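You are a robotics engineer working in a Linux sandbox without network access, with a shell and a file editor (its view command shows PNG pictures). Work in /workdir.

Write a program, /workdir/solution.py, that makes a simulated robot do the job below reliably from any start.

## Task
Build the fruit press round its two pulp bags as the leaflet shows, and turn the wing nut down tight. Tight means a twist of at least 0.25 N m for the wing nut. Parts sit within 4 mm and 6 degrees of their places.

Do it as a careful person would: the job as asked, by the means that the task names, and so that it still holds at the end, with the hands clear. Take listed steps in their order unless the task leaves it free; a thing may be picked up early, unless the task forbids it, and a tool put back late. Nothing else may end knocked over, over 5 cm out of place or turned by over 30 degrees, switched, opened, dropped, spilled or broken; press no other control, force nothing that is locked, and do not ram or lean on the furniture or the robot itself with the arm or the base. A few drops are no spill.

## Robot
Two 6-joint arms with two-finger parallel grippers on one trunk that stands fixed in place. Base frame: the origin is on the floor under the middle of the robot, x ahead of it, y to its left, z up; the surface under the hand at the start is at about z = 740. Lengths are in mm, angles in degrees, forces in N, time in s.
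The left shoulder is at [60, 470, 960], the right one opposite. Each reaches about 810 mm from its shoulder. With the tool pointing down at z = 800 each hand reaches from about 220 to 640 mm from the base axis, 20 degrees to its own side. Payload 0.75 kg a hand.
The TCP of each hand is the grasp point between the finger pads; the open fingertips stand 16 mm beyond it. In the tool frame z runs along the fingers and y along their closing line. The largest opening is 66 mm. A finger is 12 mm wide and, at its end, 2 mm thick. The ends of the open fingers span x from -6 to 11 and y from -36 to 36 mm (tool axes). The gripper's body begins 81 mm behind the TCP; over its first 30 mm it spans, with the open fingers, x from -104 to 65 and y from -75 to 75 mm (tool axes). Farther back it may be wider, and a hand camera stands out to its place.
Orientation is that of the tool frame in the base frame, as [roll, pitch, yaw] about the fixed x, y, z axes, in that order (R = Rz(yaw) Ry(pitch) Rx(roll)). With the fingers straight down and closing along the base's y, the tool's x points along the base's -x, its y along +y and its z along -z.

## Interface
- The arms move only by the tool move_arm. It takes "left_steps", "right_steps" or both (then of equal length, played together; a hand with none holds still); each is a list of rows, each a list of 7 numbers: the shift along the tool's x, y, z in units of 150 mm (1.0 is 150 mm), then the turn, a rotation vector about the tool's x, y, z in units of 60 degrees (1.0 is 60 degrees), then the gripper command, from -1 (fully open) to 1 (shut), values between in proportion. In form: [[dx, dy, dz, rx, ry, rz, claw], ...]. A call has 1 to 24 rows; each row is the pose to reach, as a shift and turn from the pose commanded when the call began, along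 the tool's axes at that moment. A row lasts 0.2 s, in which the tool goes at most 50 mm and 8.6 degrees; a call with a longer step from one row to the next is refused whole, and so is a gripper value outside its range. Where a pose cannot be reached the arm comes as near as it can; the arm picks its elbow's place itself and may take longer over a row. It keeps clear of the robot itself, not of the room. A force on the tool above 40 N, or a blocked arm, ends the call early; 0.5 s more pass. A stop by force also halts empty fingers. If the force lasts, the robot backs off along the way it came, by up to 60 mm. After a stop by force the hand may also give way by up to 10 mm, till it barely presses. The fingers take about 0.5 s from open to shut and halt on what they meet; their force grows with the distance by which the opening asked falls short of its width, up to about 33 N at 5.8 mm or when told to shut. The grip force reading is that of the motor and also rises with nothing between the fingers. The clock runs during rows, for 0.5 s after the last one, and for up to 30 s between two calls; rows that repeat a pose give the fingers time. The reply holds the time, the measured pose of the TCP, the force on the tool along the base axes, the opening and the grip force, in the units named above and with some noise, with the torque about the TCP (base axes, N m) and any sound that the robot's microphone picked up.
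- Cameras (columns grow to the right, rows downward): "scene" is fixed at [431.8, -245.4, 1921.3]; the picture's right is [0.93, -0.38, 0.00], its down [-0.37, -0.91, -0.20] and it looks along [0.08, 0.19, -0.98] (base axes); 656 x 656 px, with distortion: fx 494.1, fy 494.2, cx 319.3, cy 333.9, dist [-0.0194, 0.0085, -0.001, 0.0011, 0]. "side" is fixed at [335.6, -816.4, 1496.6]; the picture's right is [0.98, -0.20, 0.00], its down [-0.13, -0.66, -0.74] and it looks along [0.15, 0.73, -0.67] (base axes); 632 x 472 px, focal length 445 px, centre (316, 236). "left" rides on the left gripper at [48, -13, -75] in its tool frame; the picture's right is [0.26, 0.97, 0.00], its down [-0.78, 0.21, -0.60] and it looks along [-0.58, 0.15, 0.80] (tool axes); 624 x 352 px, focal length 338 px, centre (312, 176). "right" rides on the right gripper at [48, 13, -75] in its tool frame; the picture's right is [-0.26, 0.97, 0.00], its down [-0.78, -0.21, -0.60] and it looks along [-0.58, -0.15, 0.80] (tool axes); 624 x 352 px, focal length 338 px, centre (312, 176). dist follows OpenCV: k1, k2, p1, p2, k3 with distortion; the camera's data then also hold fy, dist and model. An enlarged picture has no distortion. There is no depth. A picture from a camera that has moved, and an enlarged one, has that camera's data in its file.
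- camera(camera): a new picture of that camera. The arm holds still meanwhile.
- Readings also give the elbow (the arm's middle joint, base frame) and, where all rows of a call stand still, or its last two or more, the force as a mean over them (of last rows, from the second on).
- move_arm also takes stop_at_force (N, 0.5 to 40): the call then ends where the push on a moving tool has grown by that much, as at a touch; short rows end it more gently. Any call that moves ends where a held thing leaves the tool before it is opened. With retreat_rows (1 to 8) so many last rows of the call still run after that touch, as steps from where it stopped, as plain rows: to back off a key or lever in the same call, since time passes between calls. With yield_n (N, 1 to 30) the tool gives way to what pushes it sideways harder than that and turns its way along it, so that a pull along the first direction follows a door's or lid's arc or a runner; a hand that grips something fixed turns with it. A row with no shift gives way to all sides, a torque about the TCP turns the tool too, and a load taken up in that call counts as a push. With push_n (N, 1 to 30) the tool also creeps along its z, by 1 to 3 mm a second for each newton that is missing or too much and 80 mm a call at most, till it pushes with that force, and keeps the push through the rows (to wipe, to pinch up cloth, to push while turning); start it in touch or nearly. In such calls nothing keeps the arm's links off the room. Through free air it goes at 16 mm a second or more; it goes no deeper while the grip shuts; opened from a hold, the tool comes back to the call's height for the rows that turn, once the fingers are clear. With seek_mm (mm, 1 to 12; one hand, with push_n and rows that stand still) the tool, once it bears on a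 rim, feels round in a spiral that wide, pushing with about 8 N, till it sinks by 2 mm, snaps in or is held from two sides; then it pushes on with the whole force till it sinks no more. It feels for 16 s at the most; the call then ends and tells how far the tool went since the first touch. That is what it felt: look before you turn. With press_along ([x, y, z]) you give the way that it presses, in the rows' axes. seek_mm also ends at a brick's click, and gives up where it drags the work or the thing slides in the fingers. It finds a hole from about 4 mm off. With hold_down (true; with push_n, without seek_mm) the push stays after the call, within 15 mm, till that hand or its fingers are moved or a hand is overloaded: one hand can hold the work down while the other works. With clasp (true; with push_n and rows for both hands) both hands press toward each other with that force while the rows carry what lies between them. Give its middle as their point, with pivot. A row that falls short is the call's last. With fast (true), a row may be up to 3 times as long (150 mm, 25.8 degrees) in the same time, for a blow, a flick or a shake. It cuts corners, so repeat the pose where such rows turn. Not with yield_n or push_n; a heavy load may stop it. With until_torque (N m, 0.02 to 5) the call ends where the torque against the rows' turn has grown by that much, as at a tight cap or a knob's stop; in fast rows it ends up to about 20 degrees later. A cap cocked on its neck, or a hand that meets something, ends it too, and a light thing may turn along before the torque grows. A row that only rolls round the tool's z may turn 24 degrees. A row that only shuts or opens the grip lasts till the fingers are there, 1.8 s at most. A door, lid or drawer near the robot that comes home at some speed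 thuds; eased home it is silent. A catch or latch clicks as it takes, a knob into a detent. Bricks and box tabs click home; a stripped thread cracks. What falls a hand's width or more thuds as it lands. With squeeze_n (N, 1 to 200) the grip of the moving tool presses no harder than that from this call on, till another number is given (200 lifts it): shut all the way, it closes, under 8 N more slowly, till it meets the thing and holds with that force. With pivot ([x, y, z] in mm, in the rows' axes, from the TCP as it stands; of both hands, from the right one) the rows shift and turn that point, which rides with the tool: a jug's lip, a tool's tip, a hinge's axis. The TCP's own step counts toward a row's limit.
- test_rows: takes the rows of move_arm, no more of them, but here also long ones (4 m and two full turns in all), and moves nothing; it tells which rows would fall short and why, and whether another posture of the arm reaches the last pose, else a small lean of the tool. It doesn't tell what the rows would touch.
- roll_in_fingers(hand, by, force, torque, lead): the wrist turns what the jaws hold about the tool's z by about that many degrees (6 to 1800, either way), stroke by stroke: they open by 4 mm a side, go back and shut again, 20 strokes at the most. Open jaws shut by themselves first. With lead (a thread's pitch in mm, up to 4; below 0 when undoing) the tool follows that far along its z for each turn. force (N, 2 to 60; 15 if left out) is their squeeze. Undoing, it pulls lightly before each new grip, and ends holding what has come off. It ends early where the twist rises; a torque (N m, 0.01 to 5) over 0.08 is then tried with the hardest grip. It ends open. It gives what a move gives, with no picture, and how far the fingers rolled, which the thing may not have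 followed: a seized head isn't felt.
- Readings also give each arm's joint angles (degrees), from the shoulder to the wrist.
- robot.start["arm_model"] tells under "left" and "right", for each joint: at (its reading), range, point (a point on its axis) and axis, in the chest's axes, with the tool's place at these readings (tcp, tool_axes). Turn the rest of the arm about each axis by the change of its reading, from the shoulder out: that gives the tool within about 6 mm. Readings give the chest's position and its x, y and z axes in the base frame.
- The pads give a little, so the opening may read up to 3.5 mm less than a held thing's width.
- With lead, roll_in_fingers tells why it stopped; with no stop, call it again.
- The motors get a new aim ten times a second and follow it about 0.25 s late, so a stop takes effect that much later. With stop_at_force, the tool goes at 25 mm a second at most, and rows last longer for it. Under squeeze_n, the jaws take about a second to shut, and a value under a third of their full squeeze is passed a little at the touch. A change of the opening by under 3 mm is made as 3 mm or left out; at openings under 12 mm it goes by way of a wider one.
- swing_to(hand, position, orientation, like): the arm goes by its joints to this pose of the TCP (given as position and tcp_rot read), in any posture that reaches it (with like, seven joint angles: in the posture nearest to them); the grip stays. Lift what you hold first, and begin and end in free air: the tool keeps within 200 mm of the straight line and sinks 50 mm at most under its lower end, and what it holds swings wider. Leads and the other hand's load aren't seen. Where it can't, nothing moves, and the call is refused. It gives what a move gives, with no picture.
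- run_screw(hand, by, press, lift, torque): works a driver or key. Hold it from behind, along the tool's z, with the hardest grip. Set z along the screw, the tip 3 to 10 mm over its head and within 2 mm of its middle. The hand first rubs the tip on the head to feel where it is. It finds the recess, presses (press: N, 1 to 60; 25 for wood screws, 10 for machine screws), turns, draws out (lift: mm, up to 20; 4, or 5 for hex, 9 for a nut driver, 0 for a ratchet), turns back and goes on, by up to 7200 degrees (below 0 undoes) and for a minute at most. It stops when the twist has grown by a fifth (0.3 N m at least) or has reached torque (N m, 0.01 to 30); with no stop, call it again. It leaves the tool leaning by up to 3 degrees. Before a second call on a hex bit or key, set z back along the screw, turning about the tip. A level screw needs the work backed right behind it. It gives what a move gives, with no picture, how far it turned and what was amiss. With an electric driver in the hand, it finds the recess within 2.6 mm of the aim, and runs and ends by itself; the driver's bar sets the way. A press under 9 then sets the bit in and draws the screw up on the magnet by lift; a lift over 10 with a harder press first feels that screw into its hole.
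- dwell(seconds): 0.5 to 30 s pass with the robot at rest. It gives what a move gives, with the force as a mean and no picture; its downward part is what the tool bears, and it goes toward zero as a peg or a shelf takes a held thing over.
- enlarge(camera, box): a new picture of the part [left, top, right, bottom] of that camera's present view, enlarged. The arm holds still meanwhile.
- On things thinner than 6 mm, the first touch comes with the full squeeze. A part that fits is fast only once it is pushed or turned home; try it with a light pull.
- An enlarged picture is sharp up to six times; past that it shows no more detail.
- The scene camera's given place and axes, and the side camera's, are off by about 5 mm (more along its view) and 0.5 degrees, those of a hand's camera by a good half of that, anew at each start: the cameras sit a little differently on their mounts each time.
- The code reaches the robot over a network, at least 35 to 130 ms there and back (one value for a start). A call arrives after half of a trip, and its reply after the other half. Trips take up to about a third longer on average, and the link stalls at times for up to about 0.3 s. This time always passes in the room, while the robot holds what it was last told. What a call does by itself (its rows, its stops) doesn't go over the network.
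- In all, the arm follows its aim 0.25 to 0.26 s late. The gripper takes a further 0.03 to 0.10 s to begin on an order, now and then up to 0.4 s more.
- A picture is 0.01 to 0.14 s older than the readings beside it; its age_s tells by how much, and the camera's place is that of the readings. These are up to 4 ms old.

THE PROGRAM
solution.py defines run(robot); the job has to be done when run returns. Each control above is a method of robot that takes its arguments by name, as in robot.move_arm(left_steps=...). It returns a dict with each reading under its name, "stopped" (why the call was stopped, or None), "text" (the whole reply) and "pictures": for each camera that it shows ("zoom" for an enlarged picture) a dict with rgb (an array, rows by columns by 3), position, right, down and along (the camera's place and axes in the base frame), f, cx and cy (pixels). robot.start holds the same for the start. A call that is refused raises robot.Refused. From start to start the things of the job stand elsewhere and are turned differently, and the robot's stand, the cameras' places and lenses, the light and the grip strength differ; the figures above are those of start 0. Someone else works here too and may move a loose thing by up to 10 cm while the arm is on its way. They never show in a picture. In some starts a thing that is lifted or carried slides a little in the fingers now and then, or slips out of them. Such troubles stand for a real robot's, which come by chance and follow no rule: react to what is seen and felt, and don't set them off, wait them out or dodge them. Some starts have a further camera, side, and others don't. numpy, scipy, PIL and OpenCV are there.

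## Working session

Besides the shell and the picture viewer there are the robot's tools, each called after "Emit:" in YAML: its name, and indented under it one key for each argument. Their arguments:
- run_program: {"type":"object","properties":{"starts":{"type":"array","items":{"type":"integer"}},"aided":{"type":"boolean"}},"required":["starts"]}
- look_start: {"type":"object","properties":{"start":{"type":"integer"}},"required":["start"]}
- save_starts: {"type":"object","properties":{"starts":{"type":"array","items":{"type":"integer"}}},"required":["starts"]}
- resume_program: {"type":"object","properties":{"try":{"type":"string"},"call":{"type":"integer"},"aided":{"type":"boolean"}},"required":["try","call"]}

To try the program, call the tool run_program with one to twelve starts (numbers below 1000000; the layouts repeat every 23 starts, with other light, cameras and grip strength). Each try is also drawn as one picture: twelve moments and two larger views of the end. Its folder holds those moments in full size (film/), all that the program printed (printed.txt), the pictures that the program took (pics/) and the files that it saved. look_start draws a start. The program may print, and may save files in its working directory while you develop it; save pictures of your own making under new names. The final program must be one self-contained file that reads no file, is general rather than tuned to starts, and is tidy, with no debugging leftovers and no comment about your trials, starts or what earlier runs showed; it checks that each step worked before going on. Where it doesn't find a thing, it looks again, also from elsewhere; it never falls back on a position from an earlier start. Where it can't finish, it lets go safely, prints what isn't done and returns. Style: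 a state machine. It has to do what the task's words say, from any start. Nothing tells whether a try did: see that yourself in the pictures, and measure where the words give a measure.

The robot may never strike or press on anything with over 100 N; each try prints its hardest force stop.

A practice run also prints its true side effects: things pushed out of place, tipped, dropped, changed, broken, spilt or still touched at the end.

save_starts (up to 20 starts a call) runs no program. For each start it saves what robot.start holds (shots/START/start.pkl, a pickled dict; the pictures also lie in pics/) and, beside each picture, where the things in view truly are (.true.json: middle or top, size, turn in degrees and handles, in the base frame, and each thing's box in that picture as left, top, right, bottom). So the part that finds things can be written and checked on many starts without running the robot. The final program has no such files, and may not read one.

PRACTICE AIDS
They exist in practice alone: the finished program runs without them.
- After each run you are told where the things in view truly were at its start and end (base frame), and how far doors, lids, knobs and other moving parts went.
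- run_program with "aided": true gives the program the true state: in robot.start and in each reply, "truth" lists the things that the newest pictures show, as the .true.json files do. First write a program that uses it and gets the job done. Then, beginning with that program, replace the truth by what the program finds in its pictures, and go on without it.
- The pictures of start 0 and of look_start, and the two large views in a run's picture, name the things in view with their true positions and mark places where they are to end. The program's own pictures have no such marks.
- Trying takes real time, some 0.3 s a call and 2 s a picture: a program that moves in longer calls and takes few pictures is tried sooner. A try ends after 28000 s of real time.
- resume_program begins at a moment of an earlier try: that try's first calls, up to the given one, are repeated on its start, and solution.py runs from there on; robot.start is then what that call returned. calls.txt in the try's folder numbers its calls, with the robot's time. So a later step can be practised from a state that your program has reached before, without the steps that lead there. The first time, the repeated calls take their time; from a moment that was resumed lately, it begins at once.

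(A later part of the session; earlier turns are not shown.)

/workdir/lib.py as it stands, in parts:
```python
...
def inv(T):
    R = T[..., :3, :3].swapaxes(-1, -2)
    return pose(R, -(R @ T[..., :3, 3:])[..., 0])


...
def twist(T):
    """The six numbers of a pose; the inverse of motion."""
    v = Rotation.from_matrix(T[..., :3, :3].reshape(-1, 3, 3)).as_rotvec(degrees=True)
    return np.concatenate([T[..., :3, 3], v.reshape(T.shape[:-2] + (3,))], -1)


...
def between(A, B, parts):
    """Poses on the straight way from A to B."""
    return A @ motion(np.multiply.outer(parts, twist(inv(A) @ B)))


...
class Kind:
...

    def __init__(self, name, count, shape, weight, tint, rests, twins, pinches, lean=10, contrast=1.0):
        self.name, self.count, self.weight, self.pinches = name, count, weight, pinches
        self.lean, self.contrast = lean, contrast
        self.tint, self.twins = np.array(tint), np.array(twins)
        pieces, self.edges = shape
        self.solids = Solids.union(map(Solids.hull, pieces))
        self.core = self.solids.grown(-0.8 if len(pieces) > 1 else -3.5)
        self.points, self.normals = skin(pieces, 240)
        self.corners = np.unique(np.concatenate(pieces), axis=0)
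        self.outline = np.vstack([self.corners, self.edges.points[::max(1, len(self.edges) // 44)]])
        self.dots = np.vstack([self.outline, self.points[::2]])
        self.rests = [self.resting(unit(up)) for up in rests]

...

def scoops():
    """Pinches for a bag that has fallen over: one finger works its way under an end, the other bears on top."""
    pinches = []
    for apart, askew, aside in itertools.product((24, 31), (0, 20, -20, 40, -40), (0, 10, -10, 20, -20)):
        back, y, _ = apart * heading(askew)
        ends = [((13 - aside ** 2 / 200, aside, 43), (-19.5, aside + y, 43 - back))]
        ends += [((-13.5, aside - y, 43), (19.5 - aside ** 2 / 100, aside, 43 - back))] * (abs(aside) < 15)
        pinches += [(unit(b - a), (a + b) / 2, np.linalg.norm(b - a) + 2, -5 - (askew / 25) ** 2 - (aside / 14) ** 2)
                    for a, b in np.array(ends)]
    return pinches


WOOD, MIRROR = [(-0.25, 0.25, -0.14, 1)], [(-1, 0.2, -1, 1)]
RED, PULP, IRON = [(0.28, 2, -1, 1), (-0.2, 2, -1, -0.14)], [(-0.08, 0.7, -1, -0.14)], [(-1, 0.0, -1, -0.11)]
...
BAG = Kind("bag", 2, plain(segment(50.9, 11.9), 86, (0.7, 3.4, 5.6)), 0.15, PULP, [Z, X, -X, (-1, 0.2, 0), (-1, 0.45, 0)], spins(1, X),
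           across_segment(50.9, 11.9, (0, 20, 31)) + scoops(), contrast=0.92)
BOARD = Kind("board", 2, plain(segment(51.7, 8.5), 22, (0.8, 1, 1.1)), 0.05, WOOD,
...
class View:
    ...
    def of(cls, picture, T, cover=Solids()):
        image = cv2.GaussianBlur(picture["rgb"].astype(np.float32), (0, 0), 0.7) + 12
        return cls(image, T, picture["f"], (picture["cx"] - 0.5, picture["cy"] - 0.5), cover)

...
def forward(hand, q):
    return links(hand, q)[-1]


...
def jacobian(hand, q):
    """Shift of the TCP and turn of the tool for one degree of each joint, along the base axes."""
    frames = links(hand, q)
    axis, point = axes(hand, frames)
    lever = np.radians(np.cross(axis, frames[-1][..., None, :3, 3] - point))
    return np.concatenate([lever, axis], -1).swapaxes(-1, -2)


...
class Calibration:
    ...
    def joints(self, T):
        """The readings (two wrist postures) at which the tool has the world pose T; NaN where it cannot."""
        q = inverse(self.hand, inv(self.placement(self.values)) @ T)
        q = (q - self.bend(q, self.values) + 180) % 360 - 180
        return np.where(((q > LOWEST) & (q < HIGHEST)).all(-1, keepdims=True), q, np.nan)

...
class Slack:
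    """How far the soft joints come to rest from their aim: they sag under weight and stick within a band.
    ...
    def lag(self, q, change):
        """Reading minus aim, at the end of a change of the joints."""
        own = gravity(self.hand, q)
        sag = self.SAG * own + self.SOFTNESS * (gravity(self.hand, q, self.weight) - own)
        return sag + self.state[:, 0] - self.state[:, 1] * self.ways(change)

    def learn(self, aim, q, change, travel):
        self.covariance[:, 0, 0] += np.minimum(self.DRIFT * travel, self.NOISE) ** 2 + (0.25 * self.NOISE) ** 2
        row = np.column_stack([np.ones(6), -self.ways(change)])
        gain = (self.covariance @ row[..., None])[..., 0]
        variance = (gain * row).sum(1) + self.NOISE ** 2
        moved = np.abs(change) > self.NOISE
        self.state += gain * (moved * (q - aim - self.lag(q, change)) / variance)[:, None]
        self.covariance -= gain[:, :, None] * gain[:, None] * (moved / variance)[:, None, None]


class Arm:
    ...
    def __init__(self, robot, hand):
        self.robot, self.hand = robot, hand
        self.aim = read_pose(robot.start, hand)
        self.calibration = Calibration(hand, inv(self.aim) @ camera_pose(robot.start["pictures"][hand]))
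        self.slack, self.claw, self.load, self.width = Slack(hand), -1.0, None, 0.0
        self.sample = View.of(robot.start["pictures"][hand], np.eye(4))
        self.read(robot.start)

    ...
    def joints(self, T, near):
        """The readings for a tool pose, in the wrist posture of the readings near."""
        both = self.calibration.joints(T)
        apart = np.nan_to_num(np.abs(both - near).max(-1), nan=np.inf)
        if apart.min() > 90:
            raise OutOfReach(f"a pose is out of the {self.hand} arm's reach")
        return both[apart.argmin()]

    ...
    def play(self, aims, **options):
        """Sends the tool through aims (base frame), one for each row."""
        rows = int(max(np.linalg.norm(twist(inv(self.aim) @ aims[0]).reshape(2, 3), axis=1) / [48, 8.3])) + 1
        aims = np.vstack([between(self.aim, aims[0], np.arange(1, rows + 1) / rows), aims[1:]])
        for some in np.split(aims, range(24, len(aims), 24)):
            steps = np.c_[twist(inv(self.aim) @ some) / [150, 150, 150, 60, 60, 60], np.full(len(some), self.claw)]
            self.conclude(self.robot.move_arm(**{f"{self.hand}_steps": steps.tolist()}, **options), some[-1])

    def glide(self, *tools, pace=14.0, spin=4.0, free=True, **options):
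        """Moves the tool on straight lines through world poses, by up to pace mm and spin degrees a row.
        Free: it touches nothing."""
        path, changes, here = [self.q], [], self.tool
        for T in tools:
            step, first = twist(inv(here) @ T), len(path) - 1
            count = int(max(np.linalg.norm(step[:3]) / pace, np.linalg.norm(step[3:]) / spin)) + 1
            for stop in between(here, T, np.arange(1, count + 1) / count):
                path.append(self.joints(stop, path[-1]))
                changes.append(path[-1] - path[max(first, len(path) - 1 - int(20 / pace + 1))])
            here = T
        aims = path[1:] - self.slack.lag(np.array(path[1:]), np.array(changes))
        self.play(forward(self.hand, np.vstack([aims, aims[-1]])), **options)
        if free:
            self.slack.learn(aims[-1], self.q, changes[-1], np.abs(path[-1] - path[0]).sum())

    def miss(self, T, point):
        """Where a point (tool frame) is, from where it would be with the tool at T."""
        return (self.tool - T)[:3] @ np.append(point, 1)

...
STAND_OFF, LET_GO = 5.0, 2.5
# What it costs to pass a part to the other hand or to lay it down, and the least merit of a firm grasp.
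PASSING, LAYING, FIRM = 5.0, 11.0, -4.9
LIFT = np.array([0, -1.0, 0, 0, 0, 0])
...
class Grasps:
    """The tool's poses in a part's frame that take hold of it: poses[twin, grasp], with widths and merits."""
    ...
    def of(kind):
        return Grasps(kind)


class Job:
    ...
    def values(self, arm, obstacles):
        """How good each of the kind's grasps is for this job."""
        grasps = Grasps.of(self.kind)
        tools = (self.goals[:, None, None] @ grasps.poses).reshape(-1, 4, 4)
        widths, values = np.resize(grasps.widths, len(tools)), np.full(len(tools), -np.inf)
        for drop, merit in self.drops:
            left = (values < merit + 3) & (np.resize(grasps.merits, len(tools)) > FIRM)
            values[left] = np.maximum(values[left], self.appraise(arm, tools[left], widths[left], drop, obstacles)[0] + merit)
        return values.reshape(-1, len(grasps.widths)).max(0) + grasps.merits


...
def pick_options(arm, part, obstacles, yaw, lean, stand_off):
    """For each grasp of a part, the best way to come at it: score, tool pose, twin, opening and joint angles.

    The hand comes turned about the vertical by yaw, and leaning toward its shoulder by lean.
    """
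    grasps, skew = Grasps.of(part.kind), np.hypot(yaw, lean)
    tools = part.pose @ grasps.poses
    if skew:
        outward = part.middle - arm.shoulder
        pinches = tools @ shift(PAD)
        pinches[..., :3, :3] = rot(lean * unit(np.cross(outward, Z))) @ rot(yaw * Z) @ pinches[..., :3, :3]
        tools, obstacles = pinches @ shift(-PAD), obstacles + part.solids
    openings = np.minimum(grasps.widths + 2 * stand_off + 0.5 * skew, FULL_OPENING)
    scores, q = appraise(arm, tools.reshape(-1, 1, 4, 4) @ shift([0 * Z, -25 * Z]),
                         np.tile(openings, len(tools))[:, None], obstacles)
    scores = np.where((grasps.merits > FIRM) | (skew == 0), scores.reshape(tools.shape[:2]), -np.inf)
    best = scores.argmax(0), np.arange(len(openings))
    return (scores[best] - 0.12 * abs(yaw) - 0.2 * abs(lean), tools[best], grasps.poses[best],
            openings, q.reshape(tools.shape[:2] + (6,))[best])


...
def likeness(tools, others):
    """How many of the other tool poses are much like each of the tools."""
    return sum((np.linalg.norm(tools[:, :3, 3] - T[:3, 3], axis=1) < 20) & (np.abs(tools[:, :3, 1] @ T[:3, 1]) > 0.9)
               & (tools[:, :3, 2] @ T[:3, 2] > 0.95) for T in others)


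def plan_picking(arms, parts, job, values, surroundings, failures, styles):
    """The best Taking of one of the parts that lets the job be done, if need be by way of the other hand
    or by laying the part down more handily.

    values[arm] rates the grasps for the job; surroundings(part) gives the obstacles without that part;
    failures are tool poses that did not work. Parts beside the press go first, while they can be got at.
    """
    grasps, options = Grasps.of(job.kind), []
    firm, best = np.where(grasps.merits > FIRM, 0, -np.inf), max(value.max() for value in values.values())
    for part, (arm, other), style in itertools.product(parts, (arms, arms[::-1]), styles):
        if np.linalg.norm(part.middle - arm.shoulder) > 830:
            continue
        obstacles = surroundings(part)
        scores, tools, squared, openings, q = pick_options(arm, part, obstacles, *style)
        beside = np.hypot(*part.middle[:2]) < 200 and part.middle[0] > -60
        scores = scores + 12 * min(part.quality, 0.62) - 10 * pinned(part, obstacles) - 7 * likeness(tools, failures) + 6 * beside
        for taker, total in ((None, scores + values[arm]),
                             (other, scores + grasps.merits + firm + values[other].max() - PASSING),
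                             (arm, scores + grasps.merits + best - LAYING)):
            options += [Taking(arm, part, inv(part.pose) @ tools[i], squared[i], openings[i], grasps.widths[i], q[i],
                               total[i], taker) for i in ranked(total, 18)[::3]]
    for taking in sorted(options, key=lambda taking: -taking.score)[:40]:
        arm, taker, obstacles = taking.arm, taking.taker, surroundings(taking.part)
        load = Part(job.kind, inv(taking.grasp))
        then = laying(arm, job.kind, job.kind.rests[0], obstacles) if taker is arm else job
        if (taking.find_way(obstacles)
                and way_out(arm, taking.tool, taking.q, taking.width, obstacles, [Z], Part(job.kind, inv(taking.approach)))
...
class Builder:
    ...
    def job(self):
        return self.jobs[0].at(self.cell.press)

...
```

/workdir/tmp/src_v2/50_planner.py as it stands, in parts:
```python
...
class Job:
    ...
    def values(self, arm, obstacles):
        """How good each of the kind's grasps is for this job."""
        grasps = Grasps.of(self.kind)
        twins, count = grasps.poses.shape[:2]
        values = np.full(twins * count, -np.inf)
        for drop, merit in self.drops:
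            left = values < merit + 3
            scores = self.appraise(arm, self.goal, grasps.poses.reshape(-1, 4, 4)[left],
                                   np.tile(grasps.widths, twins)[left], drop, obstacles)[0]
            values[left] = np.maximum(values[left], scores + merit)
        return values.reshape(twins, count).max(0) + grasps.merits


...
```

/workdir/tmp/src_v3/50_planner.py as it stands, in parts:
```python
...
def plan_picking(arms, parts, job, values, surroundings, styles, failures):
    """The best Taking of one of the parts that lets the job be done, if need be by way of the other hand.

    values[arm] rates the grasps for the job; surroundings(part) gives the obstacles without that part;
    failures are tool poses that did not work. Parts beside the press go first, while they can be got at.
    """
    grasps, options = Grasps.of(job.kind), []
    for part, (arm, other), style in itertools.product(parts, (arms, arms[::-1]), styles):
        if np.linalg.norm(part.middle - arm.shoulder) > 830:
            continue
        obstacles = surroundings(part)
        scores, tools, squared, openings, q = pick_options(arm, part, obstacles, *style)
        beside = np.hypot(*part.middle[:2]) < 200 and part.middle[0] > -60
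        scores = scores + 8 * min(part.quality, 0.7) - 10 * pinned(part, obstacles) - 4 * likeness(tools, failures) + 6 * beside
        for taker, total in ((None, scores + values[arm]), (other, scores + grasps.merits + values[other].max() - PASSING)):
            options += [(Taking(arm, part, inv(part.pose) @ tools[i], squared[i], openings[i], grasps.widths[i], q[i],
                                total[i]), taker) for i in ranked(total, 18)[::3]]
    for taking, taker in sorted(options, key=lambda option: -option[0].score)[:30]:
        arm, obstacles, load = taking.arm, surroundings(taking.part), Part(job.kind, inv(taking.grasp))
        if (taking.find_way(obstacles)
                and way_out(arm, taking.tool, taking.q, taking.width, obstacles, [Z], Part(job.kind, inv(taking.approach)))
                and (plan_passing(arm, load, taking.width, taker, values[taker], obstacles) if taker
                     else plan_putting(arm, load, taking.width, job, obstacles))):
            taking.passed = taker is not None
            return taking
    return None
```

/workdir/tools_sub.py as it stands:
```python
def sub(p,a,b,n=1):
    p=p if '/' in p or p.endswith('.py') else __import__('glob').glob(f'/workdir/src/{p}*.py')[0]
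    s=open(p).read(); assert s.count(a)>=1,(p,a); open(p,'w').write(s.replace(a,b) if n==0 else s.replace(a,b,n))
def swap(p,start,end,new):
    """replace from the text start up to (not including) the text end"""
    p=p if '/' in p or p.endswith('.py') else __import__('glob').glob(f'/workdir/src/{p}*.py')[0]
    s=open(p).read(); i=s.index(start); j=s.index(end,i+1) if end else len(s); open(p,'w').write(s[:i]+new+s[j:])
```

```bash
cd /workdir && cat > tmp/e1.py <<'E'
from tools_sub import *
# force feed-forward
sub('45','''    def learn(self, aim, q, change, travel):''','''    def strain(self, q, force):
        """How far beyond the readings q the joints have to aim to exert a force (base frame)."""
        return self.SOFTNESS * np.degrees((force[..., None, :] @ jacobian(self.hand, q)[..., :3, :])[..., 0, :]) / 1000

    def learn(self, aim, q, change, travel):''')
swap('45','    def glide(self','    def miss(self','''    def glide(self, *tools, pace=14.0, spin=4.0, free=True, forces=None, **options):
        """Moves the tool on straight lines through world poses, by up to pace mm and spin degrees a row.
        Free: it touches nothing. forces: what it is to exert at each of the poses."""
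        path, changes, pushes, here = [self.q], [], [self.push], self.tool
        for T, force in zip(tools, np.broadcast_to(0.0 if forces is None else forces, (len(tools), 3))):
            step, first = twist(inv(here) @ T), len(path) - 1
            count = int((np.linalg.norm([step[:3], step[3:], force - pushes[-1]], axis=1) / [pace, spin, 2.5]).max()) + 1
            pushes += list(np.linspace(pushes[-1], force, count + 1)[1:])
            for stop in between(here, T, np.arange(1, count + 1) / count):
                path.append(self.joints(stop, path[-1]))
                changes.append(path[-1] - path[max(first, len(path) - 1 - int(20 / pace + 1))])
            here = T
        q = np.array(path[1:])
        aims = q - self.slack.lag(q, np.array(changes)) + self.slack.strain(q, pushes[1:] @ self.calibration.base[:3, :3])
        self.push = 0 * Z
        self.play(forward(self.hand, np.vstack([aims, aims[-1]])), **options)
        self.push = pushes[-1]
        if free and forces is None:
            self.slack.learn(aims[-1], self.q, changes[-1], np.abs(path[-1] - path[0]).sum())

''')
sub('45','self.slack, self.claw, self.load, self.width = Slack(hand), -1.0, None, 0.0','self.slack, self.claw, self.load, self.width, self.push = Slack(hand), -1.0, None, 0.0, 0 * Z')
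# no scoops
swap('25','def scoops()','WOOD, MIRROR','')
sub('25',' + scoops(), contrast',', contrast')
sub('50','''# What it costs to pass a part to the other hand or to lay it down, and the least merit of a firm grasp.
PASSING, LAYING, FIRM = 5.0, 11.0, -4.9''','''# What it costs if the other hand, or the same one, has to take a part anew.
PASSING, RETAKING = 5.0, 11.0''')
sub('50','left = (values < merit + 3) & (np.resize(grasps.merits, len(tools)) > FIRM)','left = values < merit + 3')
sub('50','''    scores = np.where((grasps.merits > FIRM) | (skew == 0), scores.reshape(tools.shape[:2]), -np.inf)
''','''    scores = scores.reshape(tools.shape[:2])
''')
sub('50','''    grasps, options = Grasps.of(job.kind), []
    firm, best = np.where(grasps.merits > FIRM, 0, -np.inf), max(value.max() for value in values.values())
''','''    grasps, options, best = Grasps.of(job.kind), [], max(value.max() for value in values.values())
''')
sub('50','grasps.merits + firm + values','grasps.merits + values')
sub('50','best - LAYING','best - RETAKING')
sub('50','''    return sum((np.linalg.norm(tools[:, :3, 3] - T[:3, 3], axis=1) < 20) & (np.abs(tools[:, :3, 1] @ T[:3, 1]) > 0.9)
               & (tools[:, :3, 2] @ T[:3, 2] > 0.95) for T in others)''','''    return sum((np.linalg.norm(tools[..., :3, 3] - T[:3, 3], axis=-1) < 20) & (np.abs(tools[..., :3, 1] @ T[:3, 1]) > 0.9)
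               & (tools[..., :3, 2] @ T[:3, 2] > 0.95) for T in others)''')
E
PYTHONPATH=. python tmp/e1.py; cat tmp/p4.py tmp/p5.py; cat mock.py; cat tmp/b1.py | head -40
```

```text
import sys; sys.path.insert(0,'/workdir/tmp')
from p1 import *
import lib, collections
def case(l,f):
    arms,_,stands=setup(l); _,nb,loose,i=f; loose=[Part(K[n],T) for n,T in loose]; built=[Part(BASE,np.eye(4))]+[Part(j.kind,j.goals[0]) for j in LEAFLET[:nb-1]]
    return arms,loose,loose[i],LEAFLET[nb-1],(lambda but:stands+bodies(p for p in loose+built if p is not but))
def diag(l):
    out=''
    for f in pickle.load(open(f'/workdir/tmp/fails{l}.pkl','rb')):
        arms,loose,p,job,sur=case(l,f); ob=sur(p); c=collections.Counter()
        for a in arms:
            if np.linalg.norm(p.middle-a.shoulder)>830: continue
            for st in SQUARE+ASKEW:
                s,tools,sq,op,q=pick_options(a,p,ob,*st); c['opts']+=np.isfinite(s).sum()
                for i in ranked(s,3):
                    t=Taking(a,p,inv(p.pose)@tools[i],sq[i],op[i],Grasps.of(p.kind).widths[i],q[i],0)
                    c['noway' if not way_out(a,t.tool,t.q,t.opening,ob+p.solids,backward(t.tool)) else 'nosight' if not t.find_way(ob) else 'nolift' if not way_out(a,t.tool,t.q,t.width,ob,[Z],Part(p.kind,inv(t.approach))) else 'ok']+=1
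        out+=f'{l} {p.kind.name}{p.middle.round()} {dict(c)}\n'.replace('np.int64','')
    return out
if __name__=='__main__':
    from multiprocessing import Pool
    for o in Pool(2).imap(diag,list(map(int,sys.argv[1:])) or range(23)): print(o,end='')
import sys; sys.path.insert(0,'/workdir/tmp')
from p4 import *
def go(l):
    out=''
    for f in pickle.load(open(f'/workdir/tmp/fails{l}.pkl','rb')):
        arms,loose,p,job,sur=case(l,f); V={a:job.values(a,sur(None)) for a in arms}; out+=f'{l} {p.kind.name}{p.middle.round()}'; t=time.process_time()
        for i in range(3):
            tk=plan_picking(arms,[p],job,V,sur,[],SQUARE) or plan_picking(arms,[p],job,V,sur,[],ASKEW)
            if tk: out+=f' -> take {tk.score:.0f}'; break
            n=plan_nudging(arms,[p],job,V,sur,[])
            if not n: out+=' NONE'; break
            out+=f' | {n.arm.hand[0]} tip{apply(n.tool,FINGERTIP[None])[0].round()} dir{n.tool[:3,2].round(1)} stroke{n.stroke[:2].round()} turn {twist(n.outcome@inv(p.pose))[5]:.0f}'; p.pose=n.outcome
        out+=f' {time.process_time()-t:.0f}s\n'
    return out.replace('  ',' ').replace('. ',' ').replace('.]',']')
if __name__=='__main__':
    from multiprocessing import Pool
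    for o in Pool(2).imap(go,list(map(int,sys.argv[1:])) or range(23)): print(o,end='')
"""Kinematic mock: perfect arms, no pictures. usage: ./py mock.py layouts..."""
import sys, os, pickle, time, traceback, numpy as np, dev
import warnings; warnings.simplefilter('ignore')
def one(l):
    os.makedirs(f'/workdir/tmp/mock{l}',exist_ok=True); os.chdir(f'/workdir/tmp/mock{l}')
    G={'__name__':'sol'}; exec(compile(open('/workdir/lib.py').read()+open('/workdir/devlog.py').read(),'sol.py','exec'),G)
    class S: pass
    s=S(); s.__dict__=G; K={k.name:k for k in s.KINDS}
    o=pickle.load(open('/workdir/tmp/data.pkl','rb'))[l]
    class Robot:
        class Refused(Exception): pass
        def __init__(r):
            r.start=dev.start(l); r.t=0; r.q={h:np.delete(r.start[h+'_joint angles'],2).astype(float) for h in s.HANDS}; r.open={h:66. for h in s.HANDS}; r.b=None; r.gripped={}
        def reply(r):
            d=dict(time=r.t,stopped=None,text='')
            for h in s.HANDS:
                T=s.forward(h,r.q[h]); d.update({h+'_position':T[:3,3],h+'_tcp_rot':s.Rotation.from_matrix(T[:3,:3]).as_euler('xyz',degrees=True),h+'_joint angles':np.insert(r.q[h],2,0),h+'_opening':r.open[h],h+'_contact_force':[0,0,0],h+'_moment':[0,0,0],h+'_finger_force':0})
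            return d
        def swing_to(r,hand,position,orientation,like): r.q[hand]=np.delete(like,2); r.t+=2.5; return r.reply()
        def dwell(r,seconds): r.t+=seconds; return r.reply()
        def move_arm(r,**k):
            for h in s.HANDS:
                if h+'_steps' in k:
                    rows=np.array(k[h+'_steps']); T=s.forward(h,r.q[h]); prev=T; assert len(rows)<=24
                    for row in rows:
                        N=T@s.motion(row[:6]*[150,150,150,60,60,60]); d=s.twist(s.inv(prev)@N); prev=N
                        if np.linalg.norm(d[:3])>50 or np.linalg.norm(d[3:])>8.6: raise r.Refused(f'step {d}')
                        r.q[h]=s.joints_near(h,r.q[h],N)
                    r.open[h]=max(33*(1-rows[-1,6]),r.gripped.get(h,0)); r.t+=.5+.2*len(rows)
            return r.reply()
        def camera(r,camera):
            a=[a for a in r.b.cell.arms if a.hand==camera][0]; T=s.forward(camera,r.q[camera])@a.calibration.given_mount
            return dict(pictures={camera:dict(rgb=np.zeros((352,624,3),np.uint8),position=T[:3,3],right=T[:3,0],down=T[:3,1],along=T[:3,2],f=338,cx=312,cy=176)})
        def enlarge(r,camera,box): return dict(pictures=dict(zoom=dict(rgb=np.zeros((64,64,3),np.uint8),f=338,cx=32,cy=32)))
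    r=Robot(); b=r.b=s.Builder(s.Spy(r)); c=b.cell
    def find_press():
        for a in c.arms: a.swing(s.PARKED); a.calibration.base=o['hands'][a.hand][2].base
        c.scene=o['scene']; c.stands=s.RACK_SOLID+s.FURNITURE+s.TRUNK.at(a.calibration.base)
    def survey(*a):
        for a in c.arms: c.park(a)
        if not c.loose and len(c.built)==1:
            c.loose=[s.Part(K[n],T,q) for n,T,q in pickle.load(open(f'/workdir/tmp/parts{l}.pkl','rb')) if q>.5]
            for p in c.loose: p.pose=s.shift(max(0,-s.GROUND.distance(p.points,5).min()-1)*s.Z)@p.pose
    c.press_zoom=lambda *a:c.zoom(890*s.Z,140); c.find_press,c.survey=find_press,survey; c.measure=lambda part,*a,**k:s.Part(part.kind,part.pose,.8); G['locate_camera']=lambda *a:None
    s.Slack.lag=lambda self,q,ch:0*q; s.Slack.learn=lambda *a:None
    take=G['take']
    def take2(cell,taking,*a):
        r.gripped[taking.arm.hand]=taking.width; return take(cell,taking,*a)
    G['take']=take2
    rec=b.recover; skipped=[]
    look=G['look_at_nut']
    def look2(cell,t):
        n=cell.built[-1]; t=min(t,(n.middle[2]-s.SEAT)*200); n.pose=s.shift(-t/200*s.Z)@n.pose; return look(cell,t)
    G['look_at_nut']=look2
    tw=G['twist_nut']
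    def tw2(cell,*a):
        r.gripped.update(left=0,right=0); sj=s.Arm.set_jaws
        def jaws(a,o): r.gripped[a.hand]=34*(o==0); sj(a,o)
        s.Arm.set_jaws=jaws
        try: return tw(cell,*a)
        finally: s.Arm.set_jaws=sj
    G['twist_nut']=tw2
    def recover():
        if not b.jobs: return s.State.FINISH
        skipped.append(b.job.kind.name); b.setbacks=0
        for a in c.arms: a.hold(None); r.q[a.hand]=s.PARKED.copy(); a.read(r.reply()); a.aim=s.forward(a.hand,a.q)
        c.built.append(s.Part(b.job.kind,b.job.goals[0])); b.jobs.pop(0); return s.State.CHOOSE if b.jobs else s.State.FINISH
    b.recover=recover
    hold=s.Arm.hold
    def hold2(a,load):
        if not load: r.gripped.pop(a.hand,None)
        hold(a,load)
    s.Arm.hold=hold2; out=[]; G['_print']=lambda *a,**k:print(*a,**k) if 'file' in k else out.append(' '.join(map(str,a)))
    t=time.process_time()
    try: b.run()
    except Exception: out.append(traceback.format_exc()[-900:])
    return f'{l}: sim {r.t:.0f}s pics {s.D.pics} calls {s.D.calls} cpu {time.process_time()-t:.0f} | '+' | '.join(out)
if __name__=='__main__':
    from multiprocessing import Pool
    for o in Pool(2).imap(one,list(map(int,sys.argv[1:])) or range(23)): print(o,flush=True)
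from rs import *
for run,start in [(19,s) for s in (29,30,34,35,37,39,50)]+[(18,s) for s in (6,10,11,16,20)]:
    F=pickle.load(open(f'/workdir/runs/{run:03d}_start{start}/data.pkl','rb'))['fits']
    for a,b in zip(F,F[1:]):
        if a['kind']=='bag' and a['who']=='measure_load' and b['who']=='inspect':
            P=inv(a['built'][0][1]); s=np.sign((P@a['pose'])[0,3]); N=turn(Z,0 if s>0 else 180)@P
            def e(T):
                T=N@T
                if T[2,2]<0: T=T@turn(X,180)
                return twist(T)-[31.2,0,861,0,0,0]
            q,op,tool=min(a['arms'],key=lambda r:np.linalg.norm(r[2][:3,3]-a['pose'][:3,3]))
            pad=apply(N@tool,PAD[None])[0]-(N@a['pose'])[:3,3]
            print(start,'held',e(a['pose']),'-> ',e(b['pose']),'pad',pad.round(),'dir',(N@tool)[:3,2].round(1),'open',op)
```

```bash
cd /workdir && for s in 37 38 35 50; do echo == $s; ./st 19 $s | grep -B2 -A1 "PRINT" | cut -c1-170 | head -40; done
```

```text
== 37
850s c633 SURVEY stave 
889s c660 PICK stave[133 431 746] left w30 pad[3 0 -53] dir[0.13,-0.47,-0.87] q[-19 64 45 31 72 -106] then None score 11.0 skew 0
897s c664 PRINT PICK: a pose is out of the left arm's reach
899s c665 SURVEY stave 
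--
972s c724 PICK hoop[-184 316 762] left w16 pad[45 -45 -1] dir[0.1,0.14,-0.99] q[25 21 125 -18 30 92] then None score 12.1 skew 0
988s c735 PUT [0 0 907] drop 4 q[42 38 57 9 76 -49] score -0.5
1049s c795 PRINT PUT: the hoop does not go into its place
1052s c799 PUT [0 0 907] drop 4 q[40 39 57 16 77 -54] score -0.7
1098s c854 PRINT PUT: the hoop does not go into its place
1101s c858 PUT [0 0 907] drop 4 q[40 39 58 15 76 -53] score -0.5
1150s c915 PRINT PUT: the hoop does not go into its place
1153s c919 LAY_DOWN hoop 
== 38
330s c293 PICK stave[-8 512 745] left w30 pad[3 -0 -1] dir[-0.03,-0.33,-0.94] q[-12 41 91 22 54 57] then right score 10.5 skew 0
343s c304 HAND_OVER stave[-152 19 920] right w10 pad[0 0 52] dir[0.83,0.25,-0.49] q[70 20 105 95 -47 -10] then None score 4.7 skew 0
362s c320 PRINT HAND_OVER: the right hand did not get hold of the stave
365s c324 HAND_OVER stave[-202 19 920] right w10 pad[-0 0 52] dir[-0.42,0.86,-0.29] q[43 25 110 87 65 146] then None score 4.7 skew 0
--
823s c669 SURVEY stave 
853s c693 PICK stave[132 300 753] left w30 pad[3 0 -26] dir[0.09,-0.6,-0.79] q[4 63 50 41 62 -76] then right score -0.0 skew 35
864s c697 PRINT PICK: a pose is out of the left arm's reach
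865s c698 SURVEY stave 
== 35
302s c231 PUT [34 47 852] drop 2 q[41 40 65 2 32 4] score 3.1
306s c232 REFUSED swing_to it found no way there; nothing moved
315s c241 PRINT PUT: the stave has moved in the hand
317s c244 PUT [34 47 852] drop 2 q[42 38 70 -4 28 9] score 3.7
--
458s c370 PICK stave[-40 323 768] left w30 pad[0 0 -52] dir[0.11,0.49,-0.86] q[39 46 80 156 -71 131] then right score 12.2 skew 0
474s c380 STOPPED row 6 (left hand): the held thing left the tool
474s c380 PRINT PICK: the left arm stopped: stopped in row 6 (left hand): the held thing left the tool
476s c381 SURVEY stave 
--
940s c759 PICK bag[-110 -288 795] right w38 pad[-0 -17 33] dir[-0.77,-0.05,-0.64] q[19 53 62 11 112 -167] then None score 10.0 skew 0
964s c772 PUT [31 0 861] drop 36 q[29 45 46 47 66 -74] score 3.8
1024s c812 PRINT CHECK: the bag does not sit right
1024s c812 PICK bag[85 -331 796] right w39 pad[0 -0 0] dir[0.86,0.11,-0.49] q[15 37 114 12 -33 -9] then left score 8.0 skew 0
1053s c826 HAND_OVER bag[-187 94 920] left w37 pad[-1 -19 -31] dir[-0.48,-0.88,-0.01] q[24 44 100 91 91 34] then None score 0.8 skew 0
1077s c843 PUT [31 0 861] drop 36 q[28 48 49 72 60 -86] score 2.7
1154s c908 PRINT PUT: the bag does not go into its place
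1158s c912 PUT [31 0 861] drop 48 q[27 48 61 100 60 -110] score 1.5
1239s c983 PRINT PUT: the bag does not go into its place
1242s c987 HAND_OVER bag[-139 23 920] right w37 pad[-1 19 -31] dir[0.25,0.94,-0.25] q[45 20 117 -50 -42 32] then None score 0.6 skew 0
1269s c1007 PUT [31 0 861] drop 36 q[26 42 61 -108 -62 86] score 2.9
1337s c1069 PRINT PUT: the bag does not go into its place
1341s c1073 LAY_DOWN bag 
--
1387s c1105 PICK bag[56 -329 796] right w37 pad[-1 19 -31] dir[0.94,0.01,-0.34] q[22 32 127 25 -53 -12] then None score 12.8 skew 0
1411s c1119 PUT [31 0 861] drop 36 q[26 42 63 75 58 -98] score 2.9
1480s c1184 PRINT PUT: the bag does not go into its place
1483s c1188 PUT [31 0 861] drop 48 q[25 45 68 96 63 -116] score 1.9
== 50
576s c475 PUT [-34 -47 852] drop 2 q[55 52 45 146 -89 102] score 4.4
610s c505 PICK stave[-253 155 748] left w30 pad[3 -0 52] dir[-0.19,-0.02,-0.98] q[58 40 91 8 56 -42] then None score 9.8 skew 0
632s c518 PRINT PICK: the left hand did not get hold of the stave
636s c521 SURVEY stave 
--
912s c720 PUT [31 0 861] drop 36 q[31 52 41 61 63 -82] score 2.2
922s c722 STOPPED row 17 (left hand): the held thing left the tool
922s c722 PRINT PUT: the left arm stopped: stopped in row 17 (left hand): the held thing left the tool
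954s c741 PRINT CHECK: the bag is not in its place
956s c742 SURVEY bag 
1029s c798 PICK bag[113 176 783] left w39 pad[0 0 31] dir[0.7,0.13,-0.71] q[41 51 69 121 -42 -12] then right score 7.9 skew 0
1062s c810 PRINT PICK: the left hand did not get hold of the bag
1067s c813 SURVEY bag 
--
1156s c883 HAND_OVER bag[-203 21 920] right w37 pad[-1 -19 31] dir[0.11,0.65,-0.75] q[53 13 100 40 30 -44] then None score 0.8 skew 0
1177s c900 PUT [31 0 861] drop 36 q[23 42 62 83 59 -93] score 2.9
1236s c941 PRINT CHECK: the bag does not sit right
```

```bash
cd /workdir && ./lg 19 50 505 520 | grep -v "cam \|pan " | cut -c1-190; ./lg 19 50 798 812 | grep -v "cam \|pan "| cut -c1-190;  ./lg 19 35 370 381 | grep -v "cam \|pan "| cut -c1-190; ./lg 19 35 222 244 | grep -v "cam \|pan "| cut -c1-190; ./lg 19 38 304 322 | grep -v "cam \|pan "| cut -c1-190
```

```text
610s c505 fit78 inspect stave q0.79 views [191,192,193] d [0.3 -0 1.2 -0.4 0.5 -1.6] at [-34 -47.2 853.2]
610s c505 CHOOSE stave 
610s c505 PICK stave take stave[-253 155 748] left w30 pad[3 -0 52] dir[-0.19,-0.02,-0.98] q[58 40 91 8 56 -42] way[13 25 64] then None score 9.8 skew 0
613s c506 jaws l 40 -> 39.9 force 0.0
617s c507 swing_to [26 -9 0 82 70 14 45] [26.2,-7.2,0.0,82.0,69.0,13.9,46.3]
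622s c509 swing r [0 -60 122 0 112 0] 1 err [3.7 -0.9 -0.1 -0.6 0.3 3.1]
624s c510 swing l [55 30 94 7 63 -43] 1 err [0.2 -0 0.2 0.2 0 -0.1]
625s c511 glide l 3mm miss [0.6 -0.4 0.9] F [-3 3 -1] open 39.9
625s c512 fit79 close_in stave q0.55 views [194] d [28.4 -22.1 -4.7 -3.8 -7.7 1.3] at [-224.7 132.5 743.7]
627s c513 glide l 50mm miss [-2 0.5 -0.5] F [-2 5 2] open 39.9
627s c514 fit80 close_in stave q0.65 views [194,195] d [29.1 -23.7 3.7 2 -7.3 0.2] at [-224 130.9 752.1]
629s c515 glide l 29mm miss [2.2 -0.6 5.5] F [-4 9 10] open 39.6
630s c516 glide l 0mm miss [2.3 -0.5 5.4] F [-2 5 15] open 39.3
631s c517 glide l 0mm miss [2.4 -0.5 5.4] F [-2 5 19] open 39.3
632s c518 jaws l 0 -> 17.2 force 29.5
632s c518 PRINT PICK: the left hand did not get hold of the stave
632s c518 RECOVER stave 
634s c520 jaws l 27 -> 26.4 force 0.1
1029s c798 swing r [0 -60 122 0 112 0] 1 err [-2.1 -0.7 -0.3 0.1 0.1 -1.5]
1029s c798 survey nut[-120,-426,766]q76 blo[-198,-99,765]q76 boa[-195,-31,764]q78 blo[-72,-163,765]q70 boa[15,-224,764]q71 pla[-156,-244,758]q78 bag[174,-317,763]q60 bag[113,176,783]q62
1029s c798 cal left [-0.7 0.2 -0.8 4.2 -0.4 1.9] [0.5 2.8 -1.6 -0.1 -0 -0 ]
1029s c798 cal right [1 0.2 0.4 -7.1 1.5 -2.5] [-1.4 1.1 0.8 0.1 0.1 0.1]
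1029s c798 CHOOSE bag 
1029s c798 PICK bag take bag[113 176 783] left w39 pad[0 0 31] dir[0.7,0.13,-0.71] q[41 51 69 121 -42 -12] way[-49 -9 49] then right score 7.9 skew 0
1043s c799 jaws l 49 -> 48.8 force 0.0
1047s c800 swing_to [36 21 0 87 97 -14 -8] [36.3,21.1,0.0,88.5,96.1,-13.5,-6.5]
1050s c802 swing l [45 40 79 121 -45 -9] 1 err [0 0.8 0.3 -0.2 -0 -0.1]
1051s c803 glide l 1mm miss [-1.6 1.6 -9.4] F [0 -1 -5] open 48.8
1051s c804 fit116 close_in bag q0.83 views [303] d [-1.5 -0.4 0.6 1 0.6 0.9] at [111.7 175.2 783.6]
1053s c805 glide l 34mm miss [-1.4 4.3 -8.5] F [-6 6 2] open 48.8
1053s c806 fit117 close_in bag q0.89 views [303,304] d [-1.5 -0.4 0.8 2 0.8 1.1] at [111.7 175.2 783.8]
1055s c807 glide l 31mm miss [5.2 -0.5 11.7] F [-5 5 12] open 50.2
1056s c808 glide l 0mm miss [5.2 -0.3 11.5] F [2 -1 15] open 50.5
1057s c809 glide l 0mm miss [4.9 -0.3 11.4] F [-1 2 16] open 50.5
1062s c810 jaws l 0 -> 30.7 force 30.1
1062s c810 PRINT PICK: the left hand did not get hold of the bag
1062s c810 RECOVER bag 
1065s c812 jaws l 41 -> 42.2 force 4.0
458s c370 fit56 inspect stave q0.72 views [139,140,141] d [0.2 -0.2 0.4 0.1 -0.1 0.1] at [0.2 58.1 852.4]
458s c370 CHOOSE stave 
458s c370 PICK stave take stave[-40 323 768] left w30 pad[0 0 -52] dir[0.11,0.49,-0.86] q[39 46 80 156 -71 131] way[-4 -13 69] then right score 12.2 skew 0
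462s c371 jaws l 40 -> 39.9 force 0.1
465s c372 swing l [40 40 77 158 -80 127] 2 err [0.4 0.1 -0.2 0 -0.3 0.4]
466s c373 glide l 3mm miss [-0.8 -0.6 -0.7] F [7 -6 -3] open 39.9
466s c374 fit57 close_in stave q0.79 views [142] d [-0 0.6 0.8 0.8 -0.5 0.1] at [-39.9 323.1 768.6]
468s c375 glide l 36mm miss [0.6 -0.3 -0.7] F [2 -1 3] open 39.9
468s c376 fit58 close_in stave q0.81 views [142,143] d [-0.1 0.6 1.3 0.9 -0.8 0.1] at [-40 323.1 769.1]
470s c377 glide l 36mm miss [1.3 0.1 -1.7] F [2 -1 2] open 39.9
471s c378 glide l 2mm miss [-0.3 1.3 -1.5] F [7 -6 -4] open 39.9
472s c379 jaws l 0 -> 29.0 force 26.9
474s c380 STOPPED move_arm stopped in row 6 (left hand): the held thing left the tool; the commanded pose is now the measured one [([-0.11,-0.17,-0.07],[-3.5,3.2,0.4]),([0.15,-0.11,-0.11],[-
474s c380 PRINT PICK: the left arm stopped: stopped in row 6 (left hand): the held thing left the tool; the commanded pose is now the measured one
474s c380 RECOVER stave 
476s c381 SURVEY stave 
294s c222 swing l [34 25 99 137 -60 -73] 2 err [0.1 -0.4 0.3 0.1 0.2 0.2]
295s c223 glide l 3mm miss [-0.2 -0.7 -1.1] F [-6 4 1] open 20.1
295s c224 fit30 close_in stave q0.77 views [83] d [-9.4 -11 4.8 -0.1 -0.1 1.5] at [13.9 370.7 817 ]
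296s c225 glide l 20mm miss [-0.7 -1.2 -1.3] F [-5 4 1] open 20.1
296s c226 fit31 close_in stave q0.73 views [83,84] d [-2.6 -2.5 2.4 0.9 -0.7 -0.4] at [20.7 379.1 814.6]
298s c227 glide l 47mm miss [0.5 0.2 -1.2] F [-6 2 2] open 20.1
300s c228 jaws l 0 -> 8.9 force 27.3
302s c229 glide l 73mm miss [2.1 -0.1 3 ] F [1 1 -3] open 8.9
302s c231 fit32 look_in_hand stave q0.77 views [85,86] d [5.7 -0.2 -3.3 -2.7 2 -0.9] at [17.9 374.1 885.4]
302s c231 CARRY stave 
302s c231 PUT stave put [34 47 852] drop 2 q[41 40 65 2 32 4] in[[27.0,20.0,10.0],[54.0,39.0,20.0]] back[-48 39 34] score 3.1
306s c232 REFUSED swing_to it found no way there; nothing moved
309s c234 swing l [34 43 55 10 38 -7] 1 err [-0.1 -0.2 0 0.4 0 -0.6]
311s c235 jaws r 66 -> 66.0 force 0.0
313s c236 swing r [37 42 46 7 81 -52] 1 err [-0.1 -0.2 -0.2 -0 0.2 -0.2]
314s c237 glide r 6mm miss [-0.1 -1.2 0.3] F [3 1 2] open 66.0
315s c238 glide l 1mm miss [-0.8 0.1 -1.7] F [5 -2 0] open 8.9
315s c241 fit33 measure_load stave q0.66 views [87,88,89] d [-7.1 0.6 6.8 2 0.3 -2.2] at [94.6 80.1 905.8]
315s c241 PRINT PUT: the stave has moved in the hand
315s c241 RECOVER stave 
317s c244 fit34 look_in_hand stave q0.69 views [90,91] d [-0.7 -0.4 -0.3 0.2 0.6 1.4] at [94.4 80 906.8]
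317s c244 CARRY stave 
317s c244 PUT stave put [34 47 852] drop 2 q[42 38 70 -4 28 9] in[[27.0,20.0,10.0],[54.0,39.0,20.0]] back[-49 38 33] score 3.7
343s c304 fit47 look_in_hand stave q0.77 views [117,118] d [-0.2 -0.1 -0.8 1.6 -0.8 0.8] at [-5.6 510.4 817.3]
343s c304 CARRY stave 
343s c304 HAND_OVER stave pass take stave[-152 19 920] right w10 pad[0 0 52] dir[0.83,0.25,-0.49] q[70 20 105 95 -47 -10] way[-66 1 22] then None score 4.7 skew 0
347s c305 swing l [41 28 98 78 47 99] 1 err [0.4 -0.6 0.3 -0.4 -0.2 0.1]
348s c306 glide l 5mm miss [-0.7 1.8 -0.2] F [-5 4 0] open 28.9
348s c308 fit48 look_in_hand stave q0.74 views [119,120] d [0.5 -0.4 -0.9 -4.2 0.8 -1.8] at [-152.3 20.9 920.5]
349s c309 jaws r 20 -> 19.9 force 0.0
350s c310 swing_to [60 5 0 99 125 -14 -87] [60.0,6.8,0.0,99.4,125.5,-14.0,-88.0]
354s c312 swing r [79 15 108 101 -55 -11] 2 err [0.1 1.1 0.4 0 -0.2 -0 ]
356s c313 glide r 6mm miss [0.6 -3 -6.6] F [0 0 -4] open 19.9
356s c314 fit49 close_in stave q0.70 views [121] d [-0.5 -0.8 -0.8 0.2 -0.4 0.1] at [-152.8 20.1 919.7]
357s c315 glide r 35mm miss [-0.1 -1.8 -7.3] F [-2 -6 1] open 19.9
357s c316 fit50 close_in stave q0.72 views [121,122] d [-0.6 -1 -1 -0.1 -0.2 0.1] at [-152.9 20 919.5]
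359s c317 glide r 28mm miss [-9 7 -3.2] F [-6 -6 3] open 19.8
360s c318 glide r 2mm miss [-8.5 6.1 -2 ] F [-1 5 -3] open 19.9
361s c319 glide r 2mm miss [-7.7 5.1 -0.2] F [-3 5 -3] open 19.8
362s c320 jaws r 0 -> 0.0 force 24.4
362s c320 PRINT HAND_OVER: the right hand did not get hold of the stave
362s c320 RECOVER stave 
365s c322 glide r 65mm miss [4.9 -3.8 -1.4] F [2 8 -2] open 0.0
```

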